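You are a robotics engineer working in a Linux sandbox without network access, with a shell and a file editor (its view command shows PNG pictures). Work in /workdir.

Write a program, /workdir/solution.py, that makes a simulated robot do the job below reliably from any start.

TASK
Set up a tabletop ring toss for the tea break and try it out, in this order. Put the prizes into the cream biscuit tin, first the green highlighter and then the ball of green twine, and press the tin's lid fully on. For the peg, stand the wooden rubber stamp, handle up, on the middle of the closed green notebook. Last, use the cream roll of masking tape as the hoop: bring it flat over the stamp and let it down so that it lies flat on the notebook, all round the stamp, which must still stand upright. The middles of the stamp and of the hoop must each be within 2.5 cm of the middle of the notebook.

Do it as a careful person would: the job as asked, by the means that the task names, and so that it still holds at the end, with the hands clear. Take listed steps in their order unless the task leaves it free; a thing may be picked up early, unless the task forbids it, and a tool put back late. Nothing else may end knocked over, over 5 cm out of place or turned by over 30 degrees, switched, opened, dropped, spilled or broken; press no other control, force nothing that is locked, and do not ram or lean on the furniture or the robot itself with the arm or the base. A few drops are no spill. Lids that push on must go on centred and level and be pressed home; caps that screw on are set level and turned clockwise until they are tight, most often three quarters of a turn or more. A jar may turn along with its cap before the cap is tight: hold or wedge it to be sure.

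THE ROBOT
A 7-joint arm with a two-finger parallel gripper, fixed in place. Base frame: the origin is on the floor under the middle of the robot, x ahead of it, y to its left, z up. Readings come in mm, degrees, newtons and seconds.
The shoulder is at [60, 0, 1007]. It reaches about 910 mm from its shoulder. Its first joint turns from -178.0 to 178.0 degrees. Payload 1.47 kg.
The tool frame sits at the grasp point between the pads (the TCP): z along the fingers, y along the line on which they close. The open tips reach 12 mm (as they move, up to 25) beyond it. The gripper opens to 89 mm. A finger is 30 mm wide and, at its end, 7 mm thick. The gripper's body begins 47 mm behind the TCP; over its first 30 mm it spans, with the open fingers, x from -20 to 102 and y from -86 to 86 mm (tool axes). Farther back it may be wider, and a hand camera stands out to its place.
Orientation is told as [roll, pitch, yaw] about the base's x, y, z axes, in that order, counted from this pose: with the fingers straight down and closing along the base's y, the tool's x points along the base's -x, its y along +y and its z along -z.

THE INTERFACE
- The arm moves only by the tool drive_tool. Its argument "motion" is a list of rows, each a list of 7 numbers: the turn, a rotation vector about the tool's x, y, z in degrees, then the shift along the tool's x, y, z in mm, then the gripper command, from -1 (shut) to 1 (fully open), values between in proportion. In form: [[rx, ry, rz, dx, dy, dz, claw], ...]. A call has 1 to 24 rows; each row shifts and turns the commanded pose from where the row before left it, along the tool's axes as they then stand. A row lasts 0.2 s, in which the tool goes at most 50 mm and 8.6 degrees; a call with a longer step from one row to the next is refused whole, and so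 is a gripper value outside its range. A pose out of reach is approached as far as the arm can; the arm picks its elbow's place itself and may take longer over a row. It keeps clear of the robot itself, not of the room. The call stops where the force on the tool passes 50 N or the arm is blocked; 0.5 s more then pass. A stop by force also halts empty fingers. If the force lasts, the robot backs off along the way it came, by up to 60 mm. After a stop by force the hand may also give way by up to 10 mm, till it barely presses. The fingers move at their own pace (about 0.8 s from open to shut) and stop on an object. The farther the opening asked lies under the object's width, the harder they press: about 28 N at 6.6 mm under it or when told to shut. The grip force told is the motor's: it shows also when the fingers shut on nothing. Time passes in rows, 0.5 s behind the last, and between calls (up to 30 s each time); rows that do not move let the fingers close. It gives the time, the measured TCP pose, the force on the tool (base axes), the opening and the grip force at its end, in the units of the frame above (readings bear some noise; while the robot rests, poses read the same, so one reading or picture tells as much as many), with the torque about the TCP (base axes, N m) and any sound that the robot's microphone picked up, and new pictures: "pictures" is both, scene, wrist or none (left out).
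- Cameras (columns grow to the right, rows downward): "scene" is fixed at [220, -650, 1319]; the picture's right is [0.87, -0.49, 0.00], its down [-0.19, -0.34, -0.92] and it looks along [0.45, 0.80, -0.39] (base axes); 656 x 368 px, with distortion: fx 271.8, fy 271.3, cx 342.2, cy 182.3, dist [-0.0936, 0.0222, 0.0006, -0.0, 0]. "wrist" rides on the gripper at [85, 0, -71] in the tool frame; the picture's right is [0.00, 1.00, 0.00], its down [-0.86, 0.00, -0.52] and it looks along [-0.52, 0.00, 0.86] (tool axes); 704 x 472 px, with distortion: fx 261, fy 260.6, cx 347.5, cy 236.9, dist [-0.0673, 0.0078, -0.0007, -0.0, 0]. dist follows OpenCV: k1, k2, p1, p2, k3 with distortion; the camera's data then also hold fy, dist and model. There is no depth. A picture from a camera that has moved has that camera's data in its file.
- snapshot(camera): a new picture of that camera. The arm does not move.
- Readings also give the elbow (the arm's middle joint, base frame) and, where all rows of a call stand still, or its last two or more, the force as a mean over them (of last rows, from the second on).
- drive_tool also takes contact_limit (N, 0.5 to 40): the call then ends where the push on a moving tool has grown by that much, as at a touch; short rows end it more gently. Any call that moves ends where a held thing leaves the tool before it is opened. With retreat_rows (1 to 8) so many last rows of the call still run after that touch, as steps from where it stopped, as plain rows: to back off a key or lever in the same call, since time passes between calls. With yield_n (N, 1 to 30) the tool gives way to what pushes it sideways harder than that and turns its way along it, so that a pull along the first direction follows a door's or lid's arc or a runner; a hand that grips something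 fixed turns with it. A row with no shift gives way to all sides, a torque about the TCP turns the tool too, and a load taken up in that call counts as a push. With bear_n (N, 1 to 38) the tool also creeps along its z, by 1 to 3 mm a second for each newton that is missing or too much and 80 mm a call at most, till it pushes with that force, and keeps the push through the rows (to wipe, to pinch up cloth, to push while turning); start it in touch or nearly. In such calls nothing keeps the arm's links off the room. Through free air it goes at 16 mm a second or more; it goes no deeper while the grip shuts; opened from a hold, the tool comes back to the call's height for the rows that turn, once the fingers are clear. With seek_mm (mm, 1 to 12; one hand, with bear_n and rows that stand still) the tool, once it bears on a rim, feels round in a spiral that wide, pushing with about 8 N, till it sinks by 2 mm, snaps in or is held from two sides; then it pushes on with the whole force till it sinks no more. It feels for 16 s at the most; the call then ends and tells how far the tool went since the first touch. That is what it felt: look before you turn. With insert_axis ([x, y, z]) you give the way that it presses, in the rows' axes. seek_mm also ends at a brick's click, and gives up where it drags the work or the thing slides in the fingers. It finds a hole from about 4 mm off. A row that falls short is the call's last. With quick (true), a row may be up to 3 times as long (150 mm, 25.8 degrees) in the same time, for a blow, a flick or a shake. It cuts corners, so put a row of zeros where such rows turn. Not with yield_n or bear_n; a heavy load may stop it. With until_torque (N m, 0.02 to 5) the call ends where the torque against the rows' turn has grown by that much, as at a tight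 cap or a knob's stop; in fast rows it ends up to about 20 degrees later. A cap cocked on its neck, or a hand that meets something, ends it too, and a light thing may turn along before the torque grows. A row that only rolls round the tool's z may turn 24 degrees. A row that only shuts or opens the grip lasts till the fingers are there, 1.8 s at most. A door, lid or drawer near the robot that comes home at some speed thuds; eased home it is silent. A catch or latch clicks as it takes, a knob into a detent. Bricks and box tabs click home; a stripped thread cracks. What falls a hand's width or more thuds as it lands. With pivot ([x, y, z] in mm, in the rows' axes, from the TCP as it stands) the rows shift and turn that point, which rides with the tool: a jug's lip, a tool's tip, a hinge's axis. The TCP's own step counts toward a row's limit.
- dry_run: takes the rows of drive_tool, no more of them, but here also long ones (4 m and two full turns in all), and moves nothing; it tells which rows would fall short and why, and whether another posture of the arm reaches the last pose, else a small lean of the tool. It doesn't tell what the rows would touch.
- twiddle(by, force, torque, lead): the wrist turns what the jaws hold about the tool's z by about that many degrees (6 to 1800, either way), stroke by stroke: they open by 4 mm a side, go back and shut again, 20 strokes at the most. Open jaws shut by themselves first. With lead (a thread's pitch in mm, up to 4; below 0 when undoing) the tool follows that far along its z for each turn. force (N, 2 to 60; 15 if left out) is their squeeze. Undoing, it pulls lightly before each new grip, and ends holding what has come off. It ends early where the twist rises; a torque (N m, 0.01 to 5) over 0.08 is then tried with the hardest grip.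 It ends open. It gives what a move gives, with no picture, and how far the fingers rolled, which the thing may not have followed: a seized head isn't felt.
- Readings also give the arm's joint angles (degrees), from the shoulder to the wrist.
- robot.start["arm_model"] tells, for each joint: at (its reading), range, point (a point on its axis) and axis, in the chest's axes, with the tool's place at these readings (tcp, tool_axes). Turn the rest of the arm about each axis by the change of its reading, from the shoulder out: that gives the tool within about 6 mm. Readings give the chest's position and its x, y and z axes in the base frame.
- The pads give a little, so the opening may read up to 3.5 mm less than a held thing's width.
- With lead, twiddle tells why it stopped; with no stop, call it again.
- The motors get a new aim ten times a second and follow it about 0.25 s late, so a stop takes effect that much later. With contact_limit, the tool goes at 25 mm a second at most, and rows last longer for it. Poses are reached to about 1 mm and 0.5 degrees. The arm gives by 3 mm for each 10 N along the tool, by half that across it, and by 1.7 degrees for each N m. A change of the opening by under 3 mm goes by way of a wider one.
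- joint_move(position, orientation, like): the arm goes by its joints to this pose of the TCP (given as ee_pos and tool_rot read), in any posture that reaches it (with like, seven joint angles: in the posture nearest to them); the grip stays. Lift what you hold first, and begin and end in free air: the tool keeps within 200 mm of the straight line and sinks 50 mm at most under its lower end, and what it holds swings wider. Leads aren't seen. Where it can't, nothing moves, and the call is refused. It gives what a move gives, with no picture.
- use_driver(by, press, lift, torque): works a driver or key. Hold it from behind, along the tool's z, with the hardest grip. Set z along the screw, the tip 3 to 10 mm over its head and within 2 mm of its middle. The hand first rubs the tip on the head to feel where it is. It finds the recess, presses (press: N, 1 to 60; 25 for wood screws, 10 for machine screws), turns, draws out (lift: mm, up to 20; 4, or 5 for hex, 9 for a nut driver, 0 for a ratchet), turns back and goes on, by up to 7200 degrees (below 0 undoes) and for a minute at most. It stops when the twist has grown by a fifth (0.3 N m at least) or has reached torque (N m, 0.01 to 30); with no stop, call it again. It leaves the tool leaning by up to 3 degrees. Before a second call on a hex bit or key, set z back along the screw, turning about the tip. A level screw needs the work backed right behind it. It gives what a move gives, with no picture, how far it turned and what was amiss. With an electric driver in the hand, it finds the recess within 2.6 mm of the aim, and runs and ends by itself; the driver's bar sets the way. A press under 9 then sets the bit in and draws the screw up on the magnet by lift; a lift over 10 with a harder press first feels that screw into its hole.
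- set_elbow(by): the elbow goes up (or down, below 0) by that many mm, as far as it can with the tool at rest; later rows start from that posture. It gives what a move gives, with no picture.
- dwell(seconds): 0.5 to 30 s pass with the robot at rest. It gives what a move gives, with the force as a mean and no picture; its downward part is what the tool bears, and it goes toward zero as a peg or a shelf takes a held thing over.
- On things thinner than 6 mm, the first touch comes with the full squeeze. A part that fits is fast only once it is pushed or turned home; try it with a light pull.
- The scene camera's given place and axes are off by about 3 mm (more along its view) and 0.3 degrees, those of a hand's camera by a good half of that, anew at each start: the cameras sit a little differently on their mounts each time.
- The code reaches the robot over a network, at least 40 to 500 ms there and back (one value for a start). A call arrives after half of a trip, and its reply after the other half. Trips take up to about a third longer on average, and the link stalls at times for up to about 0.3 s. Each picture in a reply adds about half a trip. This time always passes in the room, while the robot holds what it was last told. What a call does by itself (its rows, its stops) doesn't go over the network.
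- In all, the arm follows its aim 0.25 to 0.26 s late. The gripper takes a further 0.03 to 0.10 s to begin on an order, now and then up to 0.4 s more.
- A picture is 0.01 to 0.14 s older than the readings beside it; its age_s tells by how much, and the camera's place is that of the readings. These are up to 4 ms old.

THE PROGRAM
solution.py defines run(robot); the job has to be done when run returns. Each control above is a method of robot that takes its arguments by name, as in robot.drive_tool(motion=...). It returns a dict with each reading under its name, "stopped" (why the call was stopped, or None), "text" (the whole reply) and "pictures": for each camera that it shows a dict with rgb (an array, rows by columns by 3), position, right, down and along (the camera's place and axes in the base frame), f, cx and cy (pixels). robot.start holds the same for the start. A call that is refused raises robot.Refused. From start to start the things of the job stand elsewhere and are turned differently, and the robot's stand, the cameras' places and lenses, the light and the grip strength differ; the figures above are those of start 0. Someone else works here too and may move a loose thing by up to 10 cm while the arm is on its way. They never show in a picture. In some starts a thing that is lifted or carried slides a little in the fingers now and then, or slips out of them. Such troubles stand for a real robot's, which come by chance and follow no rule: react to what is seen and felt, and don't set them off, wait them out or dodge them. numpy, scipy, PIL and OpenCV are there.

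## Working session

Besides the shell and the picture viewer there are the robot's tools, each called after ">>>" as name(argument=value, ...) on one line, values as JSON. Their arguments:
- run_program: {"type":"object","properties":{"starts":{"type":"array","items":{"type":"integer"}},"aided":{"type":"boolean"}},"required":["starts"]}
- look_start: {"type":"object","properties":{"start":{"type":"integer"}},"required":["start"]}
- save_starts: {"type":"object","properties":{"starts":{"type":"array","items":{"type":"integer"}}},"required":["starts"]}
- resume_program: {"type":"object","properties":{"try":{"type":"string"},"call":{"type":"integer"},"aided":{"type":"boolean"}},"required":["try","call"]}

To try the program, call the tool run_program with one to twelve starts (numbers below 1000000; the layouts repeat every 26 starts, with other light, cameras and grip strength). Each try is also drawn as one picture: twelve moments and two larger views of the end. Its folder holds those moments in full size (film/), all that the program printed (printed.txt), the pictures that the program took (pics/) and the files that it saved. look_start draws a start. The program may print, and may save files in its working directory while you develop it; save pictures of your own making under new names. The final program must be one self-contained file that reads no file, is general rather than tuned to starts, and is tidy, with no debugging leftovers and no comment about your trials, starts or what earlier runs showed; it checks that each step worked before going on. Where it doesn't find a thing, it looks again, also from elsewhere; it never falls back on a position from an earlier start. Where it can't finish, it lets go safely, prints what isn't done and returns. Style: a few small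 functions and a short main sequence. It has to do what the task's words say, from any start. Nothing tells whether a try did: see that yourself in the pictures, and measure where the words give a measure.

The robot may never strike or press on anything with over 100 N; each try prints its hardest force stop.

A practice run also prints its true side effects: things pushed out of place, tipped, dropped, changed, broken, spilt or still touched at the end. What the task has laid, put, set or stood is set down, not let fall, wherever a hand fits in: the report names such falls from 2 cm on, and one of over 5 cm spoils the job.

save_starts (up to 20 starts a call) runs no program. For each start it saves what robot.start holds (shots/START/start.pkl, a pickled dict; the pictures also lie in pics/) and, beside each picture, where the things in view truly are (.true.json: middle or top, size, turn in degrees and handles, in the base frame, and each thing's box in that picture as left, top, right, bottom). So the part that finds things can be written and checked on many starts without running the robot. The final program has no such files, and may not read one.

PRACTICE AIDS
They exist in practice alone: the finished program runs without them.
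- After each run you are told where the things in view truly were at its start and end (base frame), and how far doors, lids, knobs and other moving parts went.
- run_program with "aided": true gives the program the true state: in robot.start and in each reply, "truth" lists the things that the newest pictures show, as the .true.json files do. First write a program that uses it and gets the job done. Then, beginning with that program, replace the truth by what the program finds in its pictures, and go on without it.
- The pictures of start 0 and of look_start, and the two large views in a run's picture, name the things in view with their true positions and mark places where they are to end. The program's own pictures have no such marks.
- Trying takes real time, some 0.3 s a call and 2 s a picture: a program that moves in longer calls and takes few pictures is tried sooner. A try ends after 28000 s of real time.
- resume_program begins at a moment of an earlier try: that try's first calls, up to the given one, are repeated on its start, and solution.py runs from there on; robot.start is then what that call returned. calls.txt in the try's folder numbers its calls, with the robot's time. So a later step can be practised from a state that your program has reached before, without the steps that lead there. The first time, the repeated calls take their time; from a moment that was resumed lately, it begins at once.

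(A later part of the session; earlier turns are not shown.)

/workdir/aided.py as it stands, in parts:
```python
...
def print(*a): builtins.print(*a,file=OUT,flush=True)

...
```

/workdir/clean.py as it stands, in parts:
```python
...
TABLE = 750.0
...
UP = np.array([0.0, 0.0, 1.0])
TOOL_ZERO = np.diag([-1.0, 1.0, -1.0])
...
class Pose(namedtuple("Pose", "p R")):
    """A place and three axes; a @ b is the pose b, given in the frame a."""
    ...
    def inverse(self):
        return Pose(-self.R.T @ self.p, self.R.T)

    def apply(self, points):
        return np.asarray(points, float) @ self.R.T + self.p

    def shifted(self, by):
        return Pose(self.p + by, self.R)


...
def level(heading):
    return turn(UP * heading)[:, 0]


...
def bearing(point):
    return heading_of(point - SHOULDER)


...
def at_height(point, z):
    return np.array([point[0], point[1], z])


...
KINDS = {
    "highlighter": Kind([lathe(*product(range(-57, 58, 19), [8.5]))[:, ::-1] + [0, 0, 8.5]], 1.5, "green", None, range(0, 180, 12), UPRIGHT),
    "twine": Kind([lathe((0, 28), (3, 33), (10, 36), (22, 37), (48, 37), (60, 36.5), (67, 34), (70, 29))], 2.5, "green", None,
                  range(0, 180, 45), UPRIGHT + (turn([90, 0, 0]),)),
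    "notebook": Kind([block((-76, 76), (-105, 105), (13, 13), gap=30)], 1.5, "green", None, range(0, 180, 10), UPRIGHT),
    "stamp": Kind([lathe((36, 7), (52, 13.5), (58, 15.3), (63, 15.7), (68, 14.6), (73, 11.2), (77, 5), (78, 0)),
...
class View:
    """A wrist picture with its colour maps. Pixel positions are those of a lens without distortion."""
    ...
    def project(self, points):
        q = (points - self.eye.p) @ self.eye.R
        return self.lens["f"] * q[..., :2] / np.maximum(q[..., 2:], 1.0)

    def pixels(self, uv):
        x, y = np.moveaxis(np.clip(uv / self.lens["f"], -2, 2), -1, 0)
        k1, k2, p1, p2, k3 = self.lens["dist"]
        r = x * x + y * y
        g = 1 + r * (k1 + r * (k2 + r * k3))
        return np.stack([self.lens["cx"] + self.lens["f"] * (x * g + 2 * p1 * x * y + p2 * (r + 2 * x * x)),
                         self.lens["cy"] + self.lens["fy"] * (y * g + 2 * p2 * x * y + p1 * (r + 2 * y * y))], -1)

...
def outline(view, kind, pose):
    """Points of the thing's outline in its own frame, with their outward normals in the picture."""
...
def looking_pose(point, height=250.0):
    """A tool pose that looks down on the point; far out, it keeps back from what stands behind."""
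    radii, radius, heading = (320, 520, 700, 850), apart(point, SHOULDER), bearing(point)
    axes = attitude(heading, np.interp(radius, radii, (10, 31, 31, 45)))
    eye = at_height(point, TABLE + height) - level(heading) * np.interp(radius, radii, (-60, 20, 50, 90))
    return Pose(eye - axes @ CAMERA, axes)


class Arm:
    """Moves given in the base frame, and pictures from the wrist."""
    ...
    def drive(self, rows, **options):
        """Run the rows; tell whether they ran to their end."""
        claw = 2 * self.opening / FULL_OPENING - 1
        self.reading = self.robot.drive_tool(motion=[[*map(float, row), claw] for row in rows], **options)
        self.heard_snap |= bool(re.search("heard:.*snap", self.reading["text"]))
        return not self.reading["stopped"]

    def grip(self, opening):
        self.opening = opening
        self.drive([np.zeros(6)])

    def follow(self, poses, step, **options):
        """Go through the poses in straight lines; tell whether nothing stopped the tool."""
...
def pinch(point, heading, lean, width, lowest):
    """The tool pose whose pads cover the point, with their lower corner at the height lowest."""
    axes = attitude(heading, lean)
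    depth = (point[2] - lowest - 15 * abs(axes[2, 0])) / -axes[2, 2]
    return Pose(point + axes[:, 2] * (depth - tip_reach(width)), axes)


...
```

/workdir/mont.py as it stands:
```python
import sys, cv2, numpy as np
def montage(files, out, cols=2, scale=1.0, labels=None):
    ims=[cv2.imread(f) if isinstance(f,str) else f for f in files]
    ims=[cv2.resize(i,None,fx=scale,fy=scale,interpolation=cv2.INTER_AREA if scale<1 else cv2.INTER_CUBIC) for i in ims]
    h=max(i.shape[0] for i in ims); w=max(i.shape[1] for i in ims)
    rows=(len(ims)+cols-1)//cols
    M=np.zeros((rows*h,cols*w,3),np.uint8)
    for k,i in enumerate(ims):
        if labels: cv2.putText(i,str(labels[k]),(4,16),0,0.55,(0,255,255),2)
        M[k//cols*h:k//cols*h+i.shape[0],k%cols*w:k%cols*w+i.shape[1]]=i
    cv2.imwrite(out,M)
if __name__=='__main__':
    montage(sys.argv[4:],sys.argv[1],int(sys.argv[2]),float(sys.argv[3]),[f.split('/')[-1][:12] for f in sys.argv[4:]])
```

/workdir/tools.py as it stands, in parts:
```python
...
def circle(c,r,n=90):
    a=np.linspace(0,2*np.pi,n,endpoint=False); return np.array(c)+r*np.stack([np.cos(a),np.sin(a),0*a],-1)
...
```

```bash
cd /workdir; grep "touch_down\|MISHAP\|check_load" runs/011_start20/out.txt | grep -v VIEW | head -24 | cut -c1-200; echo; grep "touch_down [a-z]" runs/011_start0/out.txt runs/011_start9/out.txt | cut -c1-100; echo; grep -n -B7 -A12 "MISHAP" runs/011_start9/out.txt | sed 's/ q\[[^]]*\]//; s/; the commanded pose is now the measured one//' | cut -c1-210 | head -110
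```

```text
      check_load highlighter score 1.00 share 0.57 at [605.6 233.4 857.8] moved [ -1.6  -0.5 -12.8] turned 3.1 tilt 3.0
      check_load highlighter score 1.00 share 0.61 at [603.2 232.3 781.3] moved [-0.3 -0.1 -2. ] turned 1.6 tilt 1.5
  t47.9 touch_down>come_down>go n1 p[600.8, 228.9, 825.6] F[0.3, -0.4, -0.1] w16.6 f27.5 q[-116, -34, 135, 112, 44, 36, -37] e1230  
  t53.3 touch_down>come_down n24 p[599.7, 228.4, 790.2] F[0.4, 0.7, -0.9] w16.6 f28.0 q[-120, -36, 140, 112, 48, 32, -40] e1215  
  t54.9 touch_down>come_down n3 p[600.5, 229.1, 786.4] F[-0.2, -0.3, 1.1] w16.6 f27.9 q[-120, -37, 141, 112, 48, 32, -41] e1218 STOP 
    touch_down highlighter -11.2 cpu 0.0
      check_load highlighter score 0.99 share 0.60 at [586.5 275.  869.8] moved [-0.1  0.5 -0.8] turned 1.6 tilt 1.4
      check_load highlighter score 1.00 share 0.60 at [587.2 272.9 782.4] moved [-0.3 -0.1 -0.3] turned 0.8 tilt 0.8
  t68.0 touch_down>come_down n24 p[580.7, 271.5, 790.8] F[0.6, 0.1, -0.3] w16.6 f27.8 q[-110, -38, 136, 112, 45, 30, -17] e1215  
  t69.5 touch_down>come_down n3 p[580.6, 271.5, 786.7] F[0.5, -0.8, 0.6] w16.6 f28.6 q[-110, -39, 137, 112, 46, 29, -17] e1211 STOP 
    touch_down highlighter -11.9 cpu 0.0
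      check_load highlighter score 0.99 share 0.61 at [587.4 274.3 869.7] moved [ 0.3  0.1 -0.1] turned 1.0 tilt 0.7
      check_load highlighter score 1.00 share 0.62 at [587.5 274.7 784. ] moved [-0.  -0.2  0.4] turned 0.9 tilt 0.9
  t81.8 touch_down>come_down n24 p[581.4, 273.9, 793.0] F[-0.7, 0.2, -0.5] w16.6 f27.8 q[-109, -39, 136, 112, 45, 30, -16] e1210  
  t83.4 touch_down>come_down n4 p[581.2, 274.0, 787.7] F[-0.8, -0.8, -0.2] w16.6 f27.7 q[-110, -39, 136, 112, 46, 29, -17] e1209  
    touch_down highlighter -10.6 cpu 0.0
MISHAP the highlighter doesn't come to rest at the right height
  t96.8 touch_down>come_down n22 p[327.7, 373.6, 782.9] F[0.1, -0.3, 0.0] w16.6 f27.5 q[-55, -32, 118, 136, 35, 26, 40] e1241  
    touch_down highlighter -11.4 cpu 0.0
      check_load highlighter score 1.00 share 0.57 at [580.1 272.9 858.9] moved [ -1.   -0.9 -11.4] turned 3.8 tilt 3.9
      check_load highlighter score 1.00 share 0.56 at [579.8 275.  781.8] moved [-0.1 -0.4 -2.2] turned 0.8 tilt 0.7
  t137.5 touch_down>come_down n24 p[572.7, 271.3, 789.2] F[-0.1, 0.4, -0.8] w15.9 f27.8 q[-112, -34, 142, 119, 66, 18, -51] e1223  
  t138.8 touch_down>come_down n3 p[572.8, 271.4, 788.4] F[-0.2, 0.8, 0.5] w15.9 f28.2 q[-112, -34, 142, 119, 66, 18, -51] e1224 STOP 
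    touch_down highlighter -9.5 cpu 0.0

runs/011_start0/out.txt:    touch_down highlighter -3.3 cpu 0.0
runs/011_start0/out.txt:    touch_down twine -1.2 cpu 0.0
runs/011_start0/out.txt:    touch_down lid 1.4 cpu 0.0
runs/011_start0/out.txt:    touch_down stamp -2.0 cpu 0.0
runs/011_start0/out.txt:    touch_down tape 17.7 cpu 0.0
runs/011_start0/out.txt:    touch_down tape 2.5 cpu 0.0
runs/011_start9/out.txt:    touch_down highlighter -4.7 cpu 0.0
runs/011_start9/out.txt:    touch_down twine -1.9 cpu 0.0
runs/011_start9/out.txt:    touch_down lid 0.2 cpu 0.0
runs/011_start9/out.txt:    touch_down stamp 3.6 cpu 0.0
runs/011_start9/out.txt:    touch_down tape 12.9 cpu 0.0
runs/011_start9/out.txt:    touch_down tape 9.9 cpu 0.0

167-      refit tape score 1.00 share 0.80 at [739.6  60.1 750. ] moved [ 0.3  0.2 -0. ] turned 2.5 tilt 0.0
168-  t174.4 move>pick>come_down n9 p[733.7, 13.8, 780.9] F[1.0, 0.4, 0.2] w43.5 f0.0 e1164  
169-  VIEW 35 move>pick>aim_at
170-      refit tape score 1.00 share 0.78 at [739.2  59.6 750.1] moved [-0.4 -0.5  0.1] turned 2.2 tilt 0.0
171-  t175.8 move>pick>grip n1 p[734.0, 14.3, 782.0] F[0.7, 0.2, 2.6] w22.3 f28.3 e1166  
172-  t177.4 pick>rise>go n5 p[732.8, 13.8, 888.4] F[0.0, 0.2, -0.3] w0.0 f16.7 e1218  
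173-  t178.1 bring>travel>go n11 p[732.9, 13.9, 888.6] F[-0.6, 0.6, -0.4] w0.0 f16.9 e1218 STOP ['stopped in row 1: the held thing left the tool']
174:MISHAP stopped in row 1: the held thing left the tool
175-  t182.1 find>travel>go n11 p[416.3, 251.3, 897.6] F[0.6, -0.5, -0.1] w89.0 f0.1 e1304  
176-  VIEW 36 move>seen_in_place>find
177-      refit notebook score 0.98 share 0.98 at [455.8 279.8 749.5] moved [-1.  -0.5 -0.5] turned 0.1 tilt 0.0
178-      refit stamp score 1.00 share 1.00 at [455.2 279.  761.7] moved [-0.7 -0.6 -1.3] turned 0.3 tilt 0.0
179-  t185.4 find>travel>go n9 p[655.5, 52.0, 896.0] F[0.4, -0.7, 0.1] w89.0 f0.0 e1272  
180-  VIEW 37 move>seen_in_place>find
181-      refit tape score 1.00 share 1.00 at [740.   56.4 750.2] moved [ 1.9 -2.9  0.2] turned 2.3 tilt 0.0
182-    best_grasp tape cost 0.9 choice 10 cpu 0.0
183-  t187.5 pick>travel>go n4 p[722.5, 12.9, 889.6] F[-0.5, 1.0, 0.0] w44.1 f0.0 e1230  
184-  VIEW 38 move>pick>aim_at
185-      refit tape score 0.99 share 0.79 at [739.6  56.8 750.1] moved [-0.4  0.4  0.1] turned 0.4 tilt 0.0
186-  t191.7 move>pick>come_down n17 p[720.8, 14.3, 806.1] F[1.0, -1.0, -0.3] w44.1 f0.1 e1200  
--
188-      refit tape score 0.99 share 0.80 at [739.7  56.6 750.1] moved [ 0.1 -0.2  0.1] turned 1.9 tilt 0.0
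189-  t195.1 move>pick>come_down n9 p[723.1, 12.7, 780.8] F[-0.4, -0.1, 0.8] w44.1 f0.1 e1187  
190-  VIEW 40 move>pick>aim_at
191-      refit tape score 1.00 share 0.78 at [739.7  56.4 750.2] moved [-0.1 -0.3  0.2] turned 3.1 tilt 0.0
192-  t196.4 move>pick>grip n1 p[723.2, 12.7, 781.1] F[0.5, -0.8, 0.7] w22.2 f27.9 e1187  
193-  t198.0 pick>rise>go n5 p[722.8, 12.8, 888.4] F[-0.1, 0.6, -1.2] w22.2 f28.2 e1226  
194-  t200.6 bring>travel>go n9 p[449.3, 230.5, 889.6] F[0.1, -0.2, 0.3] w0.0 f22.6 e1241 STOP ['stopped in row 9: the held thing left the tool']
195:MISHAP stopped in row 9: the held thing left the tool
196-  t203.4 find>travel>go n7 p[415.5, 250.0, 897.8] F[0.0, 0.2, -0.4] w88.9 f0.0 e1294  
197-  VIEW 41 move>seen_in_place>find
198-      refit notebook score 0.98 share 0.97 at [457.1 278.7 750.1] moved [ 1.3 -1.1  0.1] turned 0.2 tilt 0.0
199-      refit stamp score 0.97 share 1.00 at [456.4 278.  761.8] moved [ 1.2 -1.  -1.2] turned 1.9 tilt 0.0
200-      refit tape score 0.00 share 1.00 at [465.6 266.1 750.4] moved [  8.1 -10.4   0.4] turned 24.9 tilt 0.0
201-  t204.8 find>travel>go n3 p[417.8, 249.1, 897.5] F[-0.6, 0.0, -0.3] w88.9 f0.0 e1294  
202-  VIEW 42 move>seen_in_place>find
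203-      refit notebook score 0.98 share 0.98 at [456.5 278.9 749.7] moved [-0.6  0.2 -0.3] turned 0.0 tilt 0.0
204-      refit stamp score 1.00 share 1.00 at [455.8 277.9 761.8] moved [-0.6 -0.1 -1.2] turned 1.1 tilt 0.0
205-      refit tape score 0.00 share 1.00 at [465.  266.5 750.1] moved [  7.5 -10.1   0.1] turned 24.1 tilt 0.0
206-    search tape True [583.6 142.7 750. ] tilt 0 cpu 0.2
207-  t206.9 find>travel>go n5 p[524.9, 125.8, 895.5] F[-0.2, 0.0, -0.3] w88.9 f0.0 e1301  
--
217-  t214.3 pick>come_down>go n1 p[586.5, 96.0, 806.6] F[-0.6, 0.8, 0.1] w43.7 f0.1 e1259  
218-  t216.7 move>pick>come_down n9 p[586.8, 96.0, 781.9] F[-0.6, 0.6, -0.8] w43.7 f0.0 e1244  
219-  VIEW 46 move>pick>aim_at
220-      refit tape score 1.00 share 0.78 at [584.1 141.9 750. ] moved [ 0.1 -0.2 -0. ] turned 0.6 tilt 0.0
221-  t218.1 move>pick>grip n1 p[587.0, 95.8, 782.4] F[-0.8, -0.3, 1.8] w22.8 f27.8 e1242  
222-  t219.7 pick>rise>go n5 p[587.1, 95.1, 888.4] F[-0.9, 1.0, 0.2] w22.8 f28.3 e1289  
223-  t222.3 bring>travel>go n7 p[445.7, 232.4, 889.1] F[0.7, -0.1, 0.5] w0.0 f20.6 e1286 STOP ['stopped in row 7: the held thing left the tool']
224:MISHAP stopped in row 7: the held thing left the tool
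225-  t226.0 find>travel>go n7 p[416.6, 249.5, 896.8] F[-0.4, -0.1, 0.1] w89.2 f0.1 e1270  
226-  VIEW 47 move>seen_in_place>find
227-      refit notebook score 0.98 share 0.97 at [456.9 278.6 750.1] moved [ 0.4 -0.3  0.1] turned 0.0 tilt 0.0
228-      refit stamp score 1.00 share 1.00 at [456.2 277.8 761.8] moved [ 0.3 -0.1 -1.2] turned 0.3 tilt 0.0
229-      refit tape score 0.00 share 1.00 at [451.5 279.1 750.1] moved [-3.6  1.6  0.1] turned 10.6 tilt 0.0
230-  VIEW 48 move>seen_in_place>find
231-      refit notebook score 0.98 share 0.97 at [456.8 279.1 750. ] moved [-0.1  0.5  0. ] turned 0.0 tilt 0.0
232-      refit stamp score 1.00 share 1.00 at [456.1 278.1 761.8] moved [-0.   0.3 -1.2] turned 0.2 tilt 0.0
233-      refit tape score 0.00 share 1.00 at [451.1 279.7 750.2] moved [-4.   2.2  0.2] turned 3.4 tilt 0.0
234-    search tape True [578.6 120.  750. ] tilt 0 cpu 0.2
235-  t228.2 find>travel>go n5 p[521.5, 107.5, 895.9] F[0.6, -0.2, -0.2] w89.2 f0.1 e1268  
236-  VIEW 49 move>seen_in_place>find
--
245-      refit tape score 1.00 share 0.80 at [578.5 119.1 749.9] moved [-0.1 -0.5 -0.1] turned 2.2 tilt 0.0
246-  t239.7 move>pick>come_down n9 p[579.2, 73.3, 781.9] F[-0.2, -0.5, 0.2] w44.0 f0.0 e1182  
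247-  VIEW 52 move>pick>aim_at
248-      refit tape score 0.99 share 0.78 at [578.6 119.3 750.2] moved [0.1 0.1 0.2] turned 9.4 tilt 0.0
249-  t241.0 move>pick>grip n1 p[579.3, 73.5, 782.4] F[0.2, 0.3, 2.4] w21.2 f27.8 e1182  
250-  t242.6 pick>rise>go n5 p[579.0, 72.5, 888.9] F[-0.2, -0.3, -0.9] w0.0 f21.2 e1281  
251-  t243.3 bring>travel>go n7 p[579.4, 71.9, 888.6] F[0.7, -0.5, -0.1] w0.0 f20.6 e1280 STOP ['stopped in row 1: the held thing left the tool']
252:MISHAP stopped in row 1: the held thing left the tool
253-  t246.1 find>travel>go n7 p[415.7, 250.5, 897.5] F[-0.3, 0.8, -0.1] w88.6 f0.0 e1266  
254-  VIEW 53 move>seen_in_place>find
255-      refit notebook score 0.98 share 0.98 at [455.2 280.6 749.6] moved [-1.6  1.5 -0.4] turned 0.2 tilt 0.0
256-      refit stamp score 1.00 share 1.00 at [454.8 279.8 761.7] moved [-1.3  1.7 -1.3] turned 0.4 tilt 0.0
257-  t248.3 find>travel>go n7 p[521.7, 104.8, 894.7] F[-0.2, -0.1, -1.0] w88.6 f0.1 e1258  
258-  VIEW 54 move>seen_in_place>find
259-      refit tape score 1.00 share 1.00 at [581.6 115.6 750.6] moved [ 2.8 -2.1  0.6] turned 1.0 tilt 0.0
260-    best_grasp tape cost 0.9 choice 10 cpu 0.0
261-  t250.4 pick>travel>go n4 p[569.8, 69.8, 889.8] F[0.1, -0.2, 0.9] w43.9 f0.1 e1276  
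262-  VIEW 55 move>pick>aim_at
263-      refit tape score 0.99 share 0.78 at [581.  115.1 750.4] moved [-0.6 -0.5  0.4] turned 2.4 tilt 0.0
264-  t255.3 move>pick>come_down n17 p[569.1, 69.3, 806.3] F[-0.7, -0.4, 0.4] w43.9 f0.1 e1220  
```

```bash
cd /workdir; cat > lv.py <<'E'
"""lv.py RUN cols scale idx... : montage of logged views with the fitted outlines"""
import sys,glob,pickle
exec(open('/workdir/clean.py').read())
from mont import montage
def load(run): return pickle.load(open(sorted(glob.glob(f'/workdir/runs/*{run}'))[-1]+'/log.pkl','rb'))
def toolpose(s): return Pose(np.array(s['ee_pos']),Rotation.from_euler('xyz',s['tool_rot'],degrees=True).as_matrix()@TOOL_ZERO)
def mkview(s): return View(dict(s['pictures']['wrist'],rgb=cv2.imdecode(np.frombuffer(s['png'],np.uint8),1)),s['gains'],toolpose(s),s['gripper_width'])
def draw(v,fits):
    im=v.lens['rgb'][...,::-1].copy()
    for n,p,R,sc,sh in fits:
        pose=Pose(p,R); pts,_=outline(v,KINDS[n],pose)
        for q in v.pixels(v.project(pose.apply(pts))): cv2.circle(im,(int(q[0]*16),int(q[1]*16)),12,(0,0,255),-1,cv2.LINE_AA,4)
    return im
if __name__=='__main__':
    ims=[];lab=[]
    for a in sys.argv[4:]:
        run,i=a.split(':') if ':' in a else (sys.argv[1],a); t,s=load(run)[int(i)]
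        ims.append(draw(mkview(s),s['fits'])); lab.append(f"{a} {t.split('>')[-1]} "+' '.join(f'{f[0][:4]} {f[3]:.2f}' for f in s['fits']))
    montage(ims,'/workdir/v/a.png',int(sys.argv[2]),float(sys.argv[3]),lab)
E
sed 's/ q\[[^]]*\]//; s/; the commanded pose is now the measured one//' runs/011_start9/out.txt | sed -n '264,$p' | cut -c1-190; echo; sed 's/ q\[[^]]*\]//; s/; the commanded pose is now the measured one//' runs/011_start0/out.txt | tail -36 | cut -c1-190
```

```text
  t255.3 move>pick>come_down n17 p[569.1, 69.3, 806.3] F[-0.7, -0.4, 0.4] w43.9 f0.1 e1220  
  VIEW 56 move>pick>aim_at
      refit tape score 1.00 share 0.79 at [580.9 115.1 750.1] moved [-0.1  0.   0.1] turned 3.8 tilt 0.0
  t257.9 move>pick>come_down n9 p[569.9, 70.2, 782.2] F[-0.2, -1.1, -0.4] w43.9 f0.0 e1199  
  VIEW 57 move>pick>aim_at
      refit tape score 1.00 share 0.78 at [580.8 115.2 750. ] moved [-0.1  0.   0. ] turned 1.9 tilt 0.0
  t259.2 move>pick>grip n1 p[569.9, 70.2, 782.5] F[0.1, 0.3, 0.0] w21.4 f27.5 e1199  
  t260.8 pick>rise>go n5 p[570.0, 70.0, 888.2] F[0.4, 0.1, -0.7] w21.4 f27.9 e1271  
  t262.7 bring>travel>go n7 p[445.4, 234.0, 889.3] F[0.1, -0.1, -1.6] w21.2 f27.6 e1262  
  VIEW 58 move>place>bring>check_load
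      check_load tape score 0.82 share 0.70 at [453.6 273.5 862.5] moved [-1.1 -5.9  5.7] turned 9.2 tilt 9.2
      refit stamp score 1.00 share 0.50 at [455.  278.1 762.5] moved [ 0.2 -1.8 -0.5] turned 1.1 tilt 0.0
  t263.9 bring>come_down>go n2 p[451.3, 238.7, 889.9] F[0.5, 0.3, -0.7] w21.2 f27.8 e1255  
  t267.3 place>bring>come_down n14 p[452.7, 236.4, 819.7] F[0.0, 0.4, -0.1] w21.2 f27.4 e1221  
  VIEW 59 move>place>bring>check_load
      check_load tape score 0.81 share 0.70 at [455.9 276.6 791.7] moved [ 0.2  0.  -1. ] turned 0.4 tilt 0.2
      refit stamp score 1.00 share 0.56 at [455.  277.6 763.5] moved [ 0.  -0.5  0.5] turned 1.8 tilt 0.0
  t268.2 touch_down>come_down>go n1 p[450.0, 237.5, 819.8] F[-0.3, 1.2, -0.7] w21.2 f28.2 e1220  
  t271.5 touch_down>come_down n24 p[451.0, 238.3, 804.0] F[0.3, -0.7, 0.2] w21.2 f27.7 e1201 STOP 
    touch_down tape 12.9 cpu 0.0
  t272.9 bring>travel>go n4 p[451.1, 237.3, 891.1] F[0.4, 0.1, -0.7] w21.2 f27.7 e1238  
  VIEW 60 move>place>bring>check_load
      check_load tape score 0.83 share 0.70 at [455.5 279.1 860.2] moved [-0.   2.  -2.7] turned 2.6 tilt 2.7
      refit stamp score 0.96 share 0.59 at [457.1 278.1 763. ] moved [2.1 0.6 0. ] turned 3.0 tilt 0.0
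  t273.9 bring>come_down>go n1 p[454.1, 237.1, 891.5] F[1.2, -0.2, -0.5] w21.2 f27.8 e1236  
  t277.2 place>bring>come_down n14 p[454.3, 237.9, 823.4] F[0.3, 0.1, -1.4] w21.2 f28.4 e1212  
  VIEW 61 move>place>bring>check_load
      check_load tape score 0.73 share 0.70 at [457.5 278.4 792.1] moved [-0.2 -0.7  0.7] turned 1.8 tilt 1.8
      refit stamp score 0.99 share 0.62 at [456.7 279.  763.6] moved [-0.4  0.8  0.6] turned 2.3 tilt 0.0
  t278.2 touch_down>come_down>go n1 p[452.5, 239.1, 825.2] F[-0.5, 0.9, -0.9] w21.2 f28.0 e1208  
  t279.0 touch_down>come_down>go n1 p[452.2, 238.7, 822.3] F[-1.3, 0.2, -0.6] w21.2 f27.5 e1207  
  t282.4 touch_down>come_down n24 p[452.6, 240.2, 804.7] F[-0.2, 0.0, 1.0] w21.2 f27.7 e1189 STOP 
    touch_down tape 9.9 cpu 0.0
  t283.4 move>place>let_go>grip n1 p[452.5, 239.8, 804.6] F[0.2, -0.4, 0.3] w29.7 f0.2 e1186  
  t284.8 let_go>rise>go n4 p[452.3, 239.2, 891.1] F[0.0, 0.3, 0.2] w29.7 f0.1 e1225  
  t287.3 find>travel>go n7 p[416.8, 251.4, 898.5] F[-0.2, 0.8, 0.3] w88.4 f0.0 e1206  
  VIEW 62 move>seen_in_place>find
      refit notebook score 0.98 share 0.97 at [456.7 278.9 750. ] moved [ 1.6 -1.7  0. ] turned 0.2 tilt 0.0
      refit stamp score 1.00 share 1.00 at [461.2 283.6 762. ] moved [ 4.5  4.7 -1. ] turned 1.7 tilt 0.0
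      refit tape score 1.00 share 1.00 at [459.4 282.3 763. ] moved [ 2.7  3.3 -0. ] turned 4.9 tilt 0.0

  t203.8 move>pick>grip n1 p[615.6, 65.3, 782.3] F[0.1, 0.1, -0.1] w22.0 f27.6 e1190  
  t205.6 pick>rise>go n5 p[615.5, 63.7, 887.9] F[-0.6, -0.1, -0.7] w22.0 f28.0 e1261  
  t206.4 pick>rise>go n1 p[615.5, 66.3, 889.4] F[0.7, 0.8, -1.0] w22.0 f28.2 e1260  
  t208.5 bring>travel>go n7 p[526.4, 253.7, 891.7] F[-0.1, -0.3, -1.1] w22.0 f28.3 e1286  
  t209.4 bring>travel>go n1 p[527.0, 256.8, 888.3] F[0.1, -0.4, -0.4] w22.0 f28.1 e1279  
  VIEW 41 move>place>bring>check_load
      check_load tape score 0.79 share 0.68 at [531.2 299.8 859.8] moved [-5.7 -1.   3.8] turned 5.5 tilt 5.4
      refit stamp score 1.00 share 0.49 at [537.5 299.9 762.8] moved [ 0.8 -0.  -0.2] turned 1.5 tilt 0.0
  t210.7 bring>come_down>go n1 p[536.3, 256.9, 888.7] F[0.0, -0.5, -0.5] w22.0 f27.6 e1274  
  t214.2 place>bring>come_down n14 p[537.8, 256.6, 818.7] F[0.7, 0.6, -1.5] w22.0 f28.2 e1240  
  VIEW 42 move>place>bring>check_load
      check_load tape score 0.72 share 0.69 at [540.5 300.4 786.6] moved [ 2.2  0.5 -3.8] turned 7.0 tilt 7.0
      refit stamp score 0.99 share 0.57 at [537.3 301.2 763.1] moved [-0.2  1.3  0.1] turned 2.9 tilt 0.0
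  t215.3 touch_down>come_down>go n1 p[536.3, 259.4, 819.8] F[0.6, 0.6, 0.1] w22.0 f27.8 e1237  
  t217.1 touch_down>come_down n23 p[536.9, 259.5, 815.1] F[-0.3, -0.8, -1.6] w22.0 f28.1 e1235 STOP 
    touch_down tape 17.7 cpu 0.0
  t218.5 bring>travel>go n4 p[535.2, 258.7, 893.3] F[0.5, 0.3, -1.6] w22.0 f27.7 e1268  
  VIEW 43 move>place>bring>check_load
      check_load tape score 0.75 share 0.69 at [535.  301.6 858.3] moved [-1.6  0.8 -0.6] turned 7.1 tilt 7.0
      refit stamp score 0.86 share 0.63 at [538.8 300.4 763. ] moved [ 1.5 -0.9 -0. ] turned 3.8 tilt 0.0
  t220.7 bring>come_down>go n2 p[538.4, 257.2, 892.8] F[0.9, 0.5, -1.5] w22.0 f27.7 e1273  
  t223.9 place>bring>come_down n13 p[537.5, 259.2, 829.3] F[0.6, -0.5, -0.6] w22.0 f27.7 e1247  
  VIEW 44 move>place>bring>check_load
      check_load tape score 0.81 share 0.69 at [537.8 302.6 793.2] moved [-0.9  1.  -0.4] turned 0.6 tilt 0.5
      refit stamp score 1.00 share 0.63 at [538.2 301.3 762.3] moved [-0.6  0.9 -0.7] turned 2.2 tilt 0.0
  t225.3 touch_down>come_down>go n1 p[535.7, 258.0, 829.1] F[-0.3, -0.3, -0.9] w22.0 f27.9 e1253  
  t230.2 touch_down>come_down n24 p[537.1, 259.3, 801.5] F[-0.3, 0.6, -0.2] w22.0 f27.5 e1231 STOP 
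    touch_down tape 2.5 cpu 0.0
  t231.3 move>place>let_go>grip n1 p[537.1, 259.2, 801.5] F[-0.6, -0.5, -0.5] w30.3 f0.0 e1231  
  t232.8 let_go>rise>go n4 p[536.9, 260.5, 889.4] F[0.6, 0.7, 0.5] w30.3 f0.0 e1271  
  t235.4 find>travel>go n7 p[484.5, 265.9, 896.9] F[0.2, -0.1, 0.5] w88.9 f0.1 e1271  
  t236.3 find>travel>go n1 p[484.5, 267.1, 895.3] F[-1.2, -0.2, 0.3] w88.9 f0.1 e1271  
  VIEW 45 move>seen_in_place>find
      refit notebook score 0.97 share 0.97 at [538.  300.6 749.9] moved [-0.4  0.2 -0.1] turned 0.0 tilt 0.0
      refit stamp score 0.99 share 1.00 at [541.8 306.4 762.6] moved [ 3.5  5.1 -0.4] turned 1.0 tilt 0.0
      refit tape score 1.00 share 1.00 at [541.8 303.1 763.5] moved [3.6 1.8 0.5] turned 1.7 tilt 0.0
```

```bash
cd /workdir; python3 lv.py 011_start9 2 1 57 58 59 61 011_start0:41 011_start0:42
```

```text
(no output)
```

View /workdir/v/a.png

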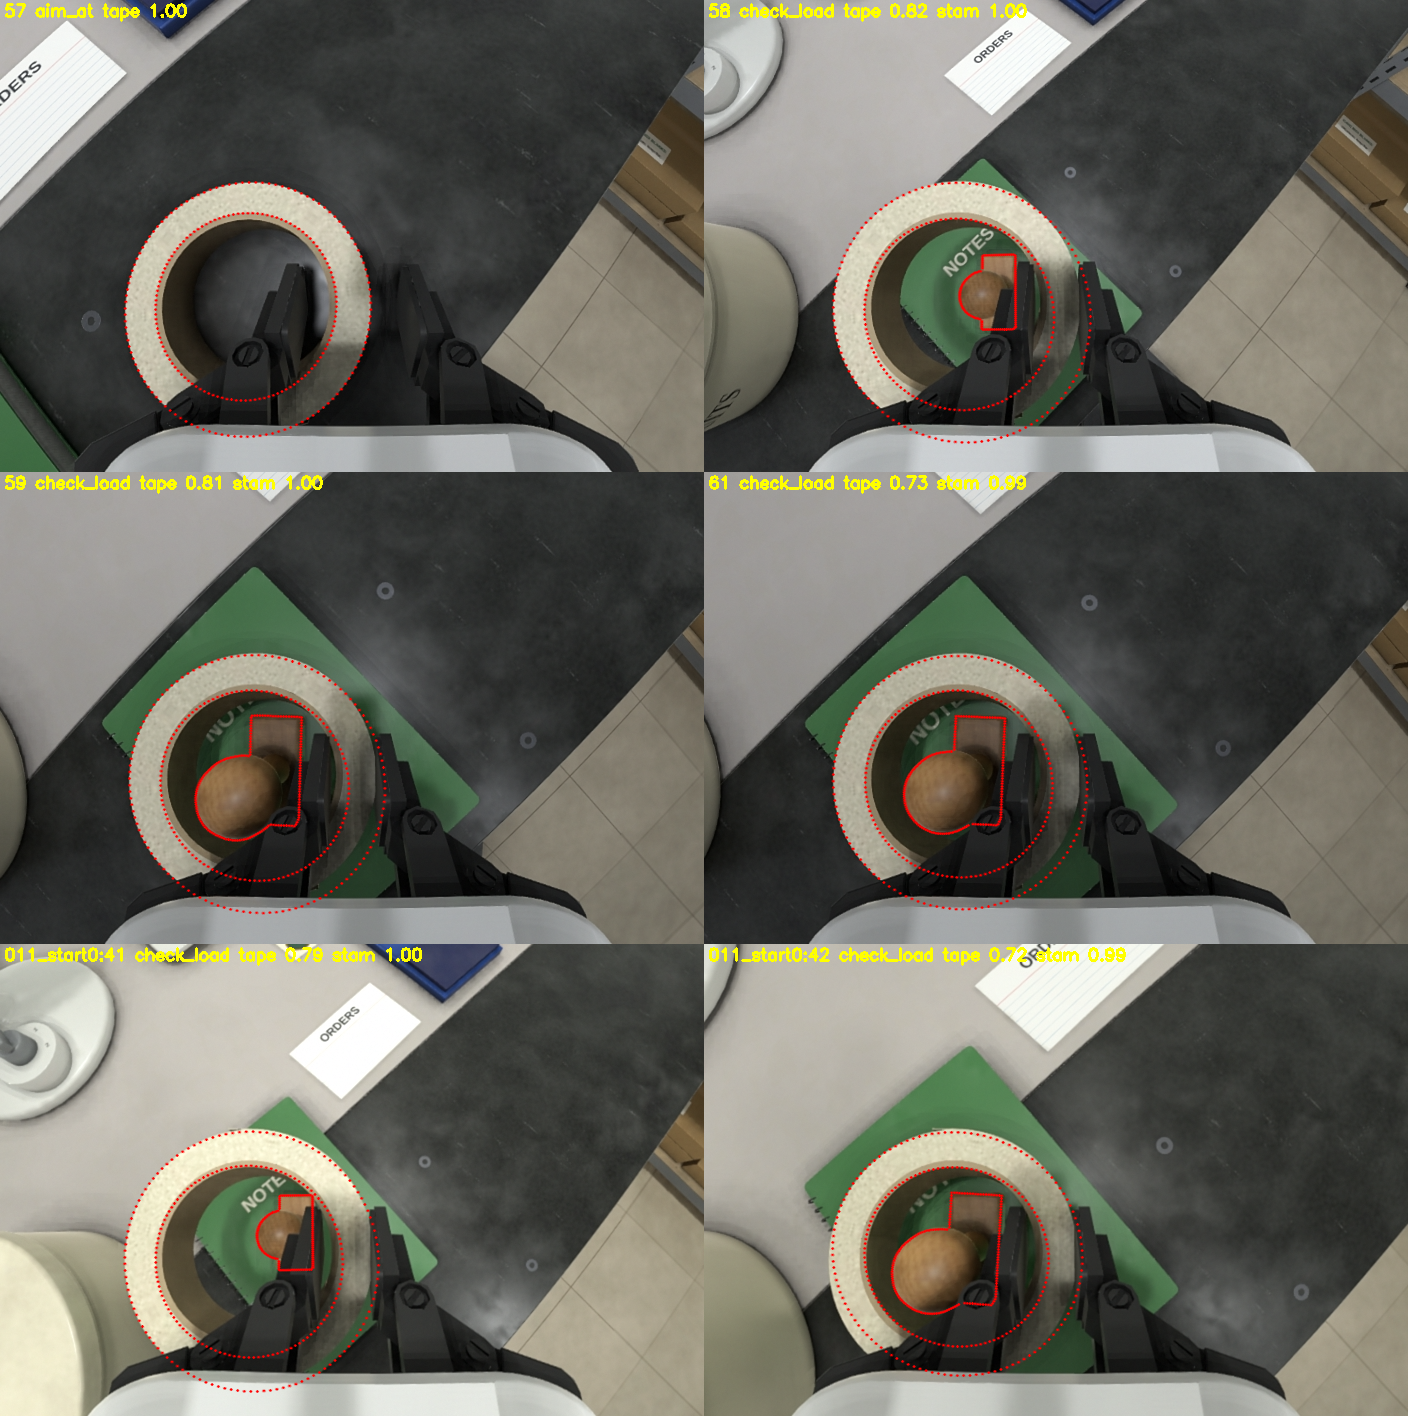

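```bash
cd /workdir; grep -n "17[0-9]\.[0-9]" runs/011_start9/calls.txt | cut -c1-150; grep "check_load [a-z]" runs/011_start9/out.txt | head -9 | cut -c1-150; cp solution.py keep_solution.py
cat clean.py > solution.py; cat >> solution.py <<'E'

def run(robot):
    arm = Arm.__new__(Arm); arm.robot, arm.reading, arm.opening, arm.heard_snap = robot, robot.start, 44, False
    def show(tag):
        st = arm.reading; t = [t for t in st.get('truth', []) if t['name'] == 'masking tape']
        print(tag, st['time_s'], st['ee_pos'], st['wrist_force'], st['ft_torque'], st['gripper_width'], [(x['centre'], x['tilt']) for x in t], st['stopped'] or '')
    arm.opening = 0; arm.drive([np.zeros(6)], pictures='wrist'); show('shut')
    for k in range(10):
        arm.follow([arm.pose.shifted(UP * 11)], 25, pictures='wrist'); show('up')
E
```

```text
109:109 171.9 s drive_tool
110:110 171.9 s snapshot
111:111 174.4 s drive_tool
112:112 174.5 s snapshot
113:113 175.8 s drive_tool
114:114 177.4 s drive_tool
115:115 178.1 s drive_tool
      check_load highlighter score 0.98 share 0.75 at [450.  566.4 866.1] moved [ 0.9 -4.2 -3.9] turned 1.1 tilt 0.5
      check_load highlighter score 0.98 share 0.74 at [447.8 571.3 782.9] moved [-0.3 -0.1 -0.4] turned 0.5 tilt 0.4
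      check_load twine score 0.84 share 0.41 at [400.3 601.9 867.7] moved [ 3.2  0.4 -1. ] turned 0.0 tilt 0.1
      check_load twine score 0.95 share 0.41 at [397.9 602.1 783.6] moved [ 0.2  0.1 -1. ] turned 0.0 tilt 0.2
      check_load lid score 0.97 share 0.75 at [421.7 575.5 856.2] moved [ 2.2 -1.5 -0.6] turned 0.3 tilt 0.6
      check_load lid score 0.99 share 0.78 at [421.4 577.3 850.5] moved [ 0.6 -0.4 -0.5] turned 0.3 tilt 0.1
      check_load stamp score 0.98 share 0.42 at [459.6 277.8 859.2] moved [ 2.3 -0.6 -1.2] turned 0.5 tilt 0.1
      check_load stamp score 0.95 share 0.43 at [457.3 280.9 792.8] moved [ 0.3  0.3 -0.5] turned 0.3 tilt 0.3
      check_load tape score 0.82 share 0.70 at [453.6 273.5 862.5] moved [-1.1 -5.9  5.7] turned 9.2 tilt 9.2
```

>>> resume_program(try="011_start9", call=112, aided=true)

```text
start 9: the program ran to its end; ended at 181 s after 11 calls; force stops 0; side effects: none; picture: runs/012_start9/film.png
truly, at the start (base frame, mm): highlighter middle [190.0, 506.0, 758.0], turned 42.0 degrees; biscuit tin middle [418.0, 580.0, 792.0], turned -54.0 degrees; ball of twine middle [259.0, 342.0, 785.0], turned -118.0 degrees; rubber stamp middle [664.0, 431.0, 789.0], turned -45.0 degrees; notebook middle [452.0, 283.0, 756.0], turned -45.0 degrees; masking tape middle [738.0, 63.0, 762.0], turned -21.0 degrees; order card middle [707.0, 283.0, 750.0], turned -43.0 degrees
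truly, at the end (base frame, mm): biscuit tin middle [417.0, 581.0, 792.0], turned -54.0 degrees; rubber stamp middle [457.0, 279.0, 802.0], turned -1.0 degrees; notebook middle [452.0, 283.0, 756.0], turned -45.0 degrees; masking tape middle [748.0, 70.0, 762.0], turned -24.0 degrees; ink pad middle [816.0, 173.0, 757.0], turned -45.0 degrees; marker pen middle [919.0, 114.0, 759.0], turned 43.0 degrees; ink pad lid middle [867.0, 224.0, 752.0], turned to 180.0 degrees (shut 0.0, open 180.0); sponge middle [990.0, 43.0, 766.0]; order card middle [707.0, 283.0, 750.0], turned -43.0 degrees; round sticker middle [897.0, 299.0, 751.0], turned -45.0 degrees; round sticker middle [870.0, 326.0, 751.0], turned -45.0 degrees; tongs middle [1061.0, 163.0, 765.0], turned -43.0 degrees; round sticker middle [843.0, 353.0, 751.0], turned -45.0 degrees; backing card of the stickers middle [884.0, 340.0, 750.0], turned -45.0 degrees; round sticker middle [924.0, 326.0, 751.0], turned -45.0 degrees; round sticker middle [897.0, 353.0, 751.0], turned -45.0 degrees
truly, parts that move: top green box blank left dust flap turns from 90 (shut) to 0 (open) degrees: 0 at the start, 0 to 0 on the way, 0 at the end; green box blank left dust flap turns from 90 (shut) to 0 (open) degrees: 0 at the start, 0 to 0 on the way, 0 at the end; desk fan speed dial turns from 0 (shut) to 120 (open) degrees: 0 at the start, 0 to 0 on the way, 0 at the end; green box blank left dust flap turns from 90 (shut) to 0 (open) degrees: 0 at the start, 0 to 0 on the way, 0 at the end; desk fan vanes turns from 0 (shut) to 180 (open) degrees: -0 at the start, -0 to -0 on the way, -0 at the end; top green box blank tuck flap turns from 90 (shut) to 0 (open) degrees: -0.1 at the start, -0.1 to -0.1 on the way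, -0.1 at the end; green box blank tuck flap turns from 90 (shut) to 0 (open) degrees: 0 at the start, 0 to 0 on the way, 0 at the end; top green box blank left back hook flap turns from 90 (shut) to 0 (open) degrees: -0 at the start, -0 to -0 on the way, -0 at the end
shut 172.0 [737.8, 17.1, 781.1] [-0.1, -1.2, 0.2] [-0.07, -0.03, 0.01] 22.0 [([740.0, 62.0, 763.0], 0)] 
up 172.8 [737.3, 16.4, 791.5] [0.0, 0.0, -1.0] [-0.06, 0.01, -0.02] 22.0 [([739.0, 62.0, 773.0], 0)] 
up 173.6 [737.6, 16.4, 803.0] [-0.4, 1.5, -1.3] [-0.03, -0.02, -0.02] 22.0 [([739.0, 62.0, 785.0], 0)] 
up 174.6 [738.2, 16.9, 814.5] [0.5, 0.5, -0.5] [-0.01, 0.01, 0.0] 22.0 [([740.0, 62.0, 796.0], 0)] 
up 175.5 [737.6, 16.5, 825.2] [0.4, -0.3, -0.6] [-0.03, 0.0, 0.02] 22.0 [([740.0, 62.0, 807.0], 0)] 
up 176.3 [738.1, 16.6, 837.2] [-0.6, -0.1, 0.3] [0.02, 0.02, -0.02] 21.6 [([742.0, 63.0, 766.0], 4)] 
up 177.5 [737.4, 16.1, 846.1] [0.0, 0.3, -0.1] [-0.01, 0.01, 0.03] 0.2 [([748.0, 70.0, 762.0], 0)] stopped in row 1: the held thing left the tool; the commanded pose is now the measured one
up 178.3 [737.0, 16.2, 857.2] [-0.7, -0.6, -0.3] [0.04, 0.0, 0.02] 0.2 [([748.0, 70.0, 762.0], 0)] 
up 179.2 [736.7, 16.2, 868.3] [0.1, 0.1, -0.4] [-0.03, 0.02, 0.02] 0.2 [([748.0, 70.0, 762.0], 0)] 
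up 180.1 [737.2, 15.8, 879.5] [-0.5, 0.6, 0.1] [0.03, -0.01, -0.01] 0.2 [([748.0, 70.0, 762.0], 0)] 
up 180.8 [737.2, 16.5, 889.9] [0.0, -0.5, 0.3] [-0.01, 0.03, -0.01] 0.2 [([748.0, 70.0, 762.0], 0)]
```

```bash
cd /workdir; cat clean.py > solution.py; cat >> solution.py <<'E'

def run(robot):
    arm = Arm.__new__(Arm); arm.robot, arm.reading, arm.opening, arm.heard_snap = robot, robot.start, 44, False
    def tape():
        t = [t for t in robot.snapshot(camera='wrist')['truth'] if t['name'] == 'masking tape'][0]
        return np.array(t['centre']), t['tilt']
    home = np.array([640., 60, 0])
    arm.follow([arm.pose.shifted(UP * 110)], 25)
    for lean in (15, 25, 40, 15, 25, 40, 15, 25, 40, 40, 40, 15):
        c, _ = tape(); h = bearing(c)
        g = pinch(at_height(c, TABLE + 20) - level(h + 90) * 45.5, h, lean, 21, TABLE + 3)
        arm.opening = 44; arm.follow([g.shifted(UP * 100), g.shifted(UP * 10)], 40); arm.follow([g], 5); arm.grip(0); w = arm.width
        rel = lambda: (lambda c, t: (arm.pose.inverse().apply(c).round().tolist(), t))(*tape())
        out = [rel()]; there = g.shifted(at_height(home - c, 0))
        for p in (g.shifted(UP * 105), there.shifted([-100, 0, 105]), there.shifted(UP * 105), there.shifted(UP * 4)):
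            arm.follow([p], 25)
            if arm.width < 10: out.append('DROPPED'); break
            out.append(rel())
        print(lean, arm.reading['time_s'], w, out)
        arm.grip(44); arm.follow([Pose(at_height(arm.pose.p, 900), arm.pose.R)], 40); arm.follow([looking_pose(at_height(arm.pose.p,TABLE))], 40)
E
```

```text
(no output)
```

>>> resume_program(try="011_start9", call=112, aided=true)

```text
start 9: the program ran to its end; ended at 333 s after 171 calls; force stops 0; side effects: none; picture: runs/013_start9/film.png
truly, at the start (base frame, mm): highlighter middle [190.0, 506.0, 758.0], turned 42.0 degrees; biscuit tin middle [418.0, 580.0, 792.0], turned -54.0 degrees; ball of twine middle [259.0, 342.0, 785.0], turned -118.0 degrees; rubber stamp middle [664.0, 431.0, 789.0], turned -45.0 degrees; notebook middle [452.0, 283.0, 756.0], turned -45.0 degrees; masking tape middle [738.0, 63.0, 762.0], turned -21.0 degrees; order card middle [707.0, 283.0, 750.0], turned -43.0 degrees
truly, at the end (base frame, mm): biscuit tin middle [417.0, 581.0, 792.0], turned -54.0 degrees; rubber stamp middle [457.0, 279.0, 802.0], turned -1.0 degrees; notebook middle [452.0, 283.0, 756.0], turned -45.0 degrees; masking tape middle [642.0, 59.0, 762.0], turned 8.0 degrees; ink pad middle [816.0, 173.0, 757.0], turned -45.0 degrees; order card middle [707.0, 283.0, 750.0], turned -43.0 degrees; marker pen middle [919.0, 114.0, 759.0], turned 43.0 degrees; ink pad lid middle [867.0, 224.0, 752.0], turned to 180.0 degrees (shut 0.0, open 180.0); sponge middle [990.0, 43.0, 766.0]
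truly, parts that move: ink pad lid turns from 0 (shut) to 180 (open) degrees: 180 at the start, 180 to 180 on the way, 180 at the end
15 184.4 20.9 [([0.0, -46.0, 19.0], 0), ([-0.0, -45.0, 19.0], 0), ([1.0, -46.0, 19.0], 4), ([0.0, -46.0, 19.0], 4), ([0.0, -45.0, 19.0], 4)]
25 198.8 21.2 [([-2.0, -45.0, 19.0], 0), ([-3.0, -45.0, 19.0], 1), ([-2.0, -46.0, 18.0], 1), ([-3.0, -45.0, 19.0], 1), ([-3.0, -46.0, 18.0], 0)]
40 208.0 21.8 [([-7.0, -45.0, 20.0], 1), 'DROPPED']
15 222.3 20.1 [([-2.0, -44.0, 21.0], 0), ([-1.0, -45.0, 20.0], 0), ([-2.0, -45.0, 20.0], 0), ([-2.0, -45.0, 20.0], 0), ([-2.0, -45.0, 20.0], 0)]
25 236.1 21.3 [([-4.0, -45.0, 21.0], 0), ([-4.0, -44.0, 21.0], 1), ([-4.0, -44.0, 21.0], 1), ([-35.0, -47.0, 115.0], 6), 'DROPPED']
40 250.3 21.8 [([-7.0, -43.0, 20.0], 0), ([-6.0, -44.0, 21.0], 3), ([-7.0, -44.0, 21.0], 3), ([-8.0, -44.0, 21.0], 3), ([-7.0, -44.0, 21.0], 3)]
15 264.7 20.2 [([-1.0, -44.0, 19.0], 0), ([-1.0, -44.0, 18.0], 0), ([-0.0, -44.0, 19.0], 1), ([-2.0, -45.0, 18.0], 1), ([-1.0, -44.0, 18.0], 0)]
25 279.5 21.9 [([-2.0, -45.0, 19.0], 0), ([-3.0, -44.0, 18.0], 1), ([-3.0, -45.0, 18.0], 1), ([-3.0, -46.0, 19.0], 1), ([-3.0, -45.0, 19.0], 3)]
40 289.1 21.9 [([-6.0, -44.0, 19.0], 0), 'DROPPED']
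40 303.7 21.8 [([-7.0, -45.0, 18.0], 0), ([-6.0, -45.0, 18.0], 1), ([-6.0, -45.0, 19.0], 1), ([-7.0, -45.0, 18.0], 1), ([-7.0, -45.0, 19.0], 1)]
40 318.9 21.8 [([-8.0, -45.0, 19.0], 0), ([-10.0, -46.0, 21.0], 1), ([-8.0, -45.0, 20.0], 1), ([-7.0, -45.0, 20.0], 1), ([-7.0, -45.0, 20.0], 1)]
15 330.1 20.9 [([0.0, -45.0, 18.0], 0), 'DROPPED']
```

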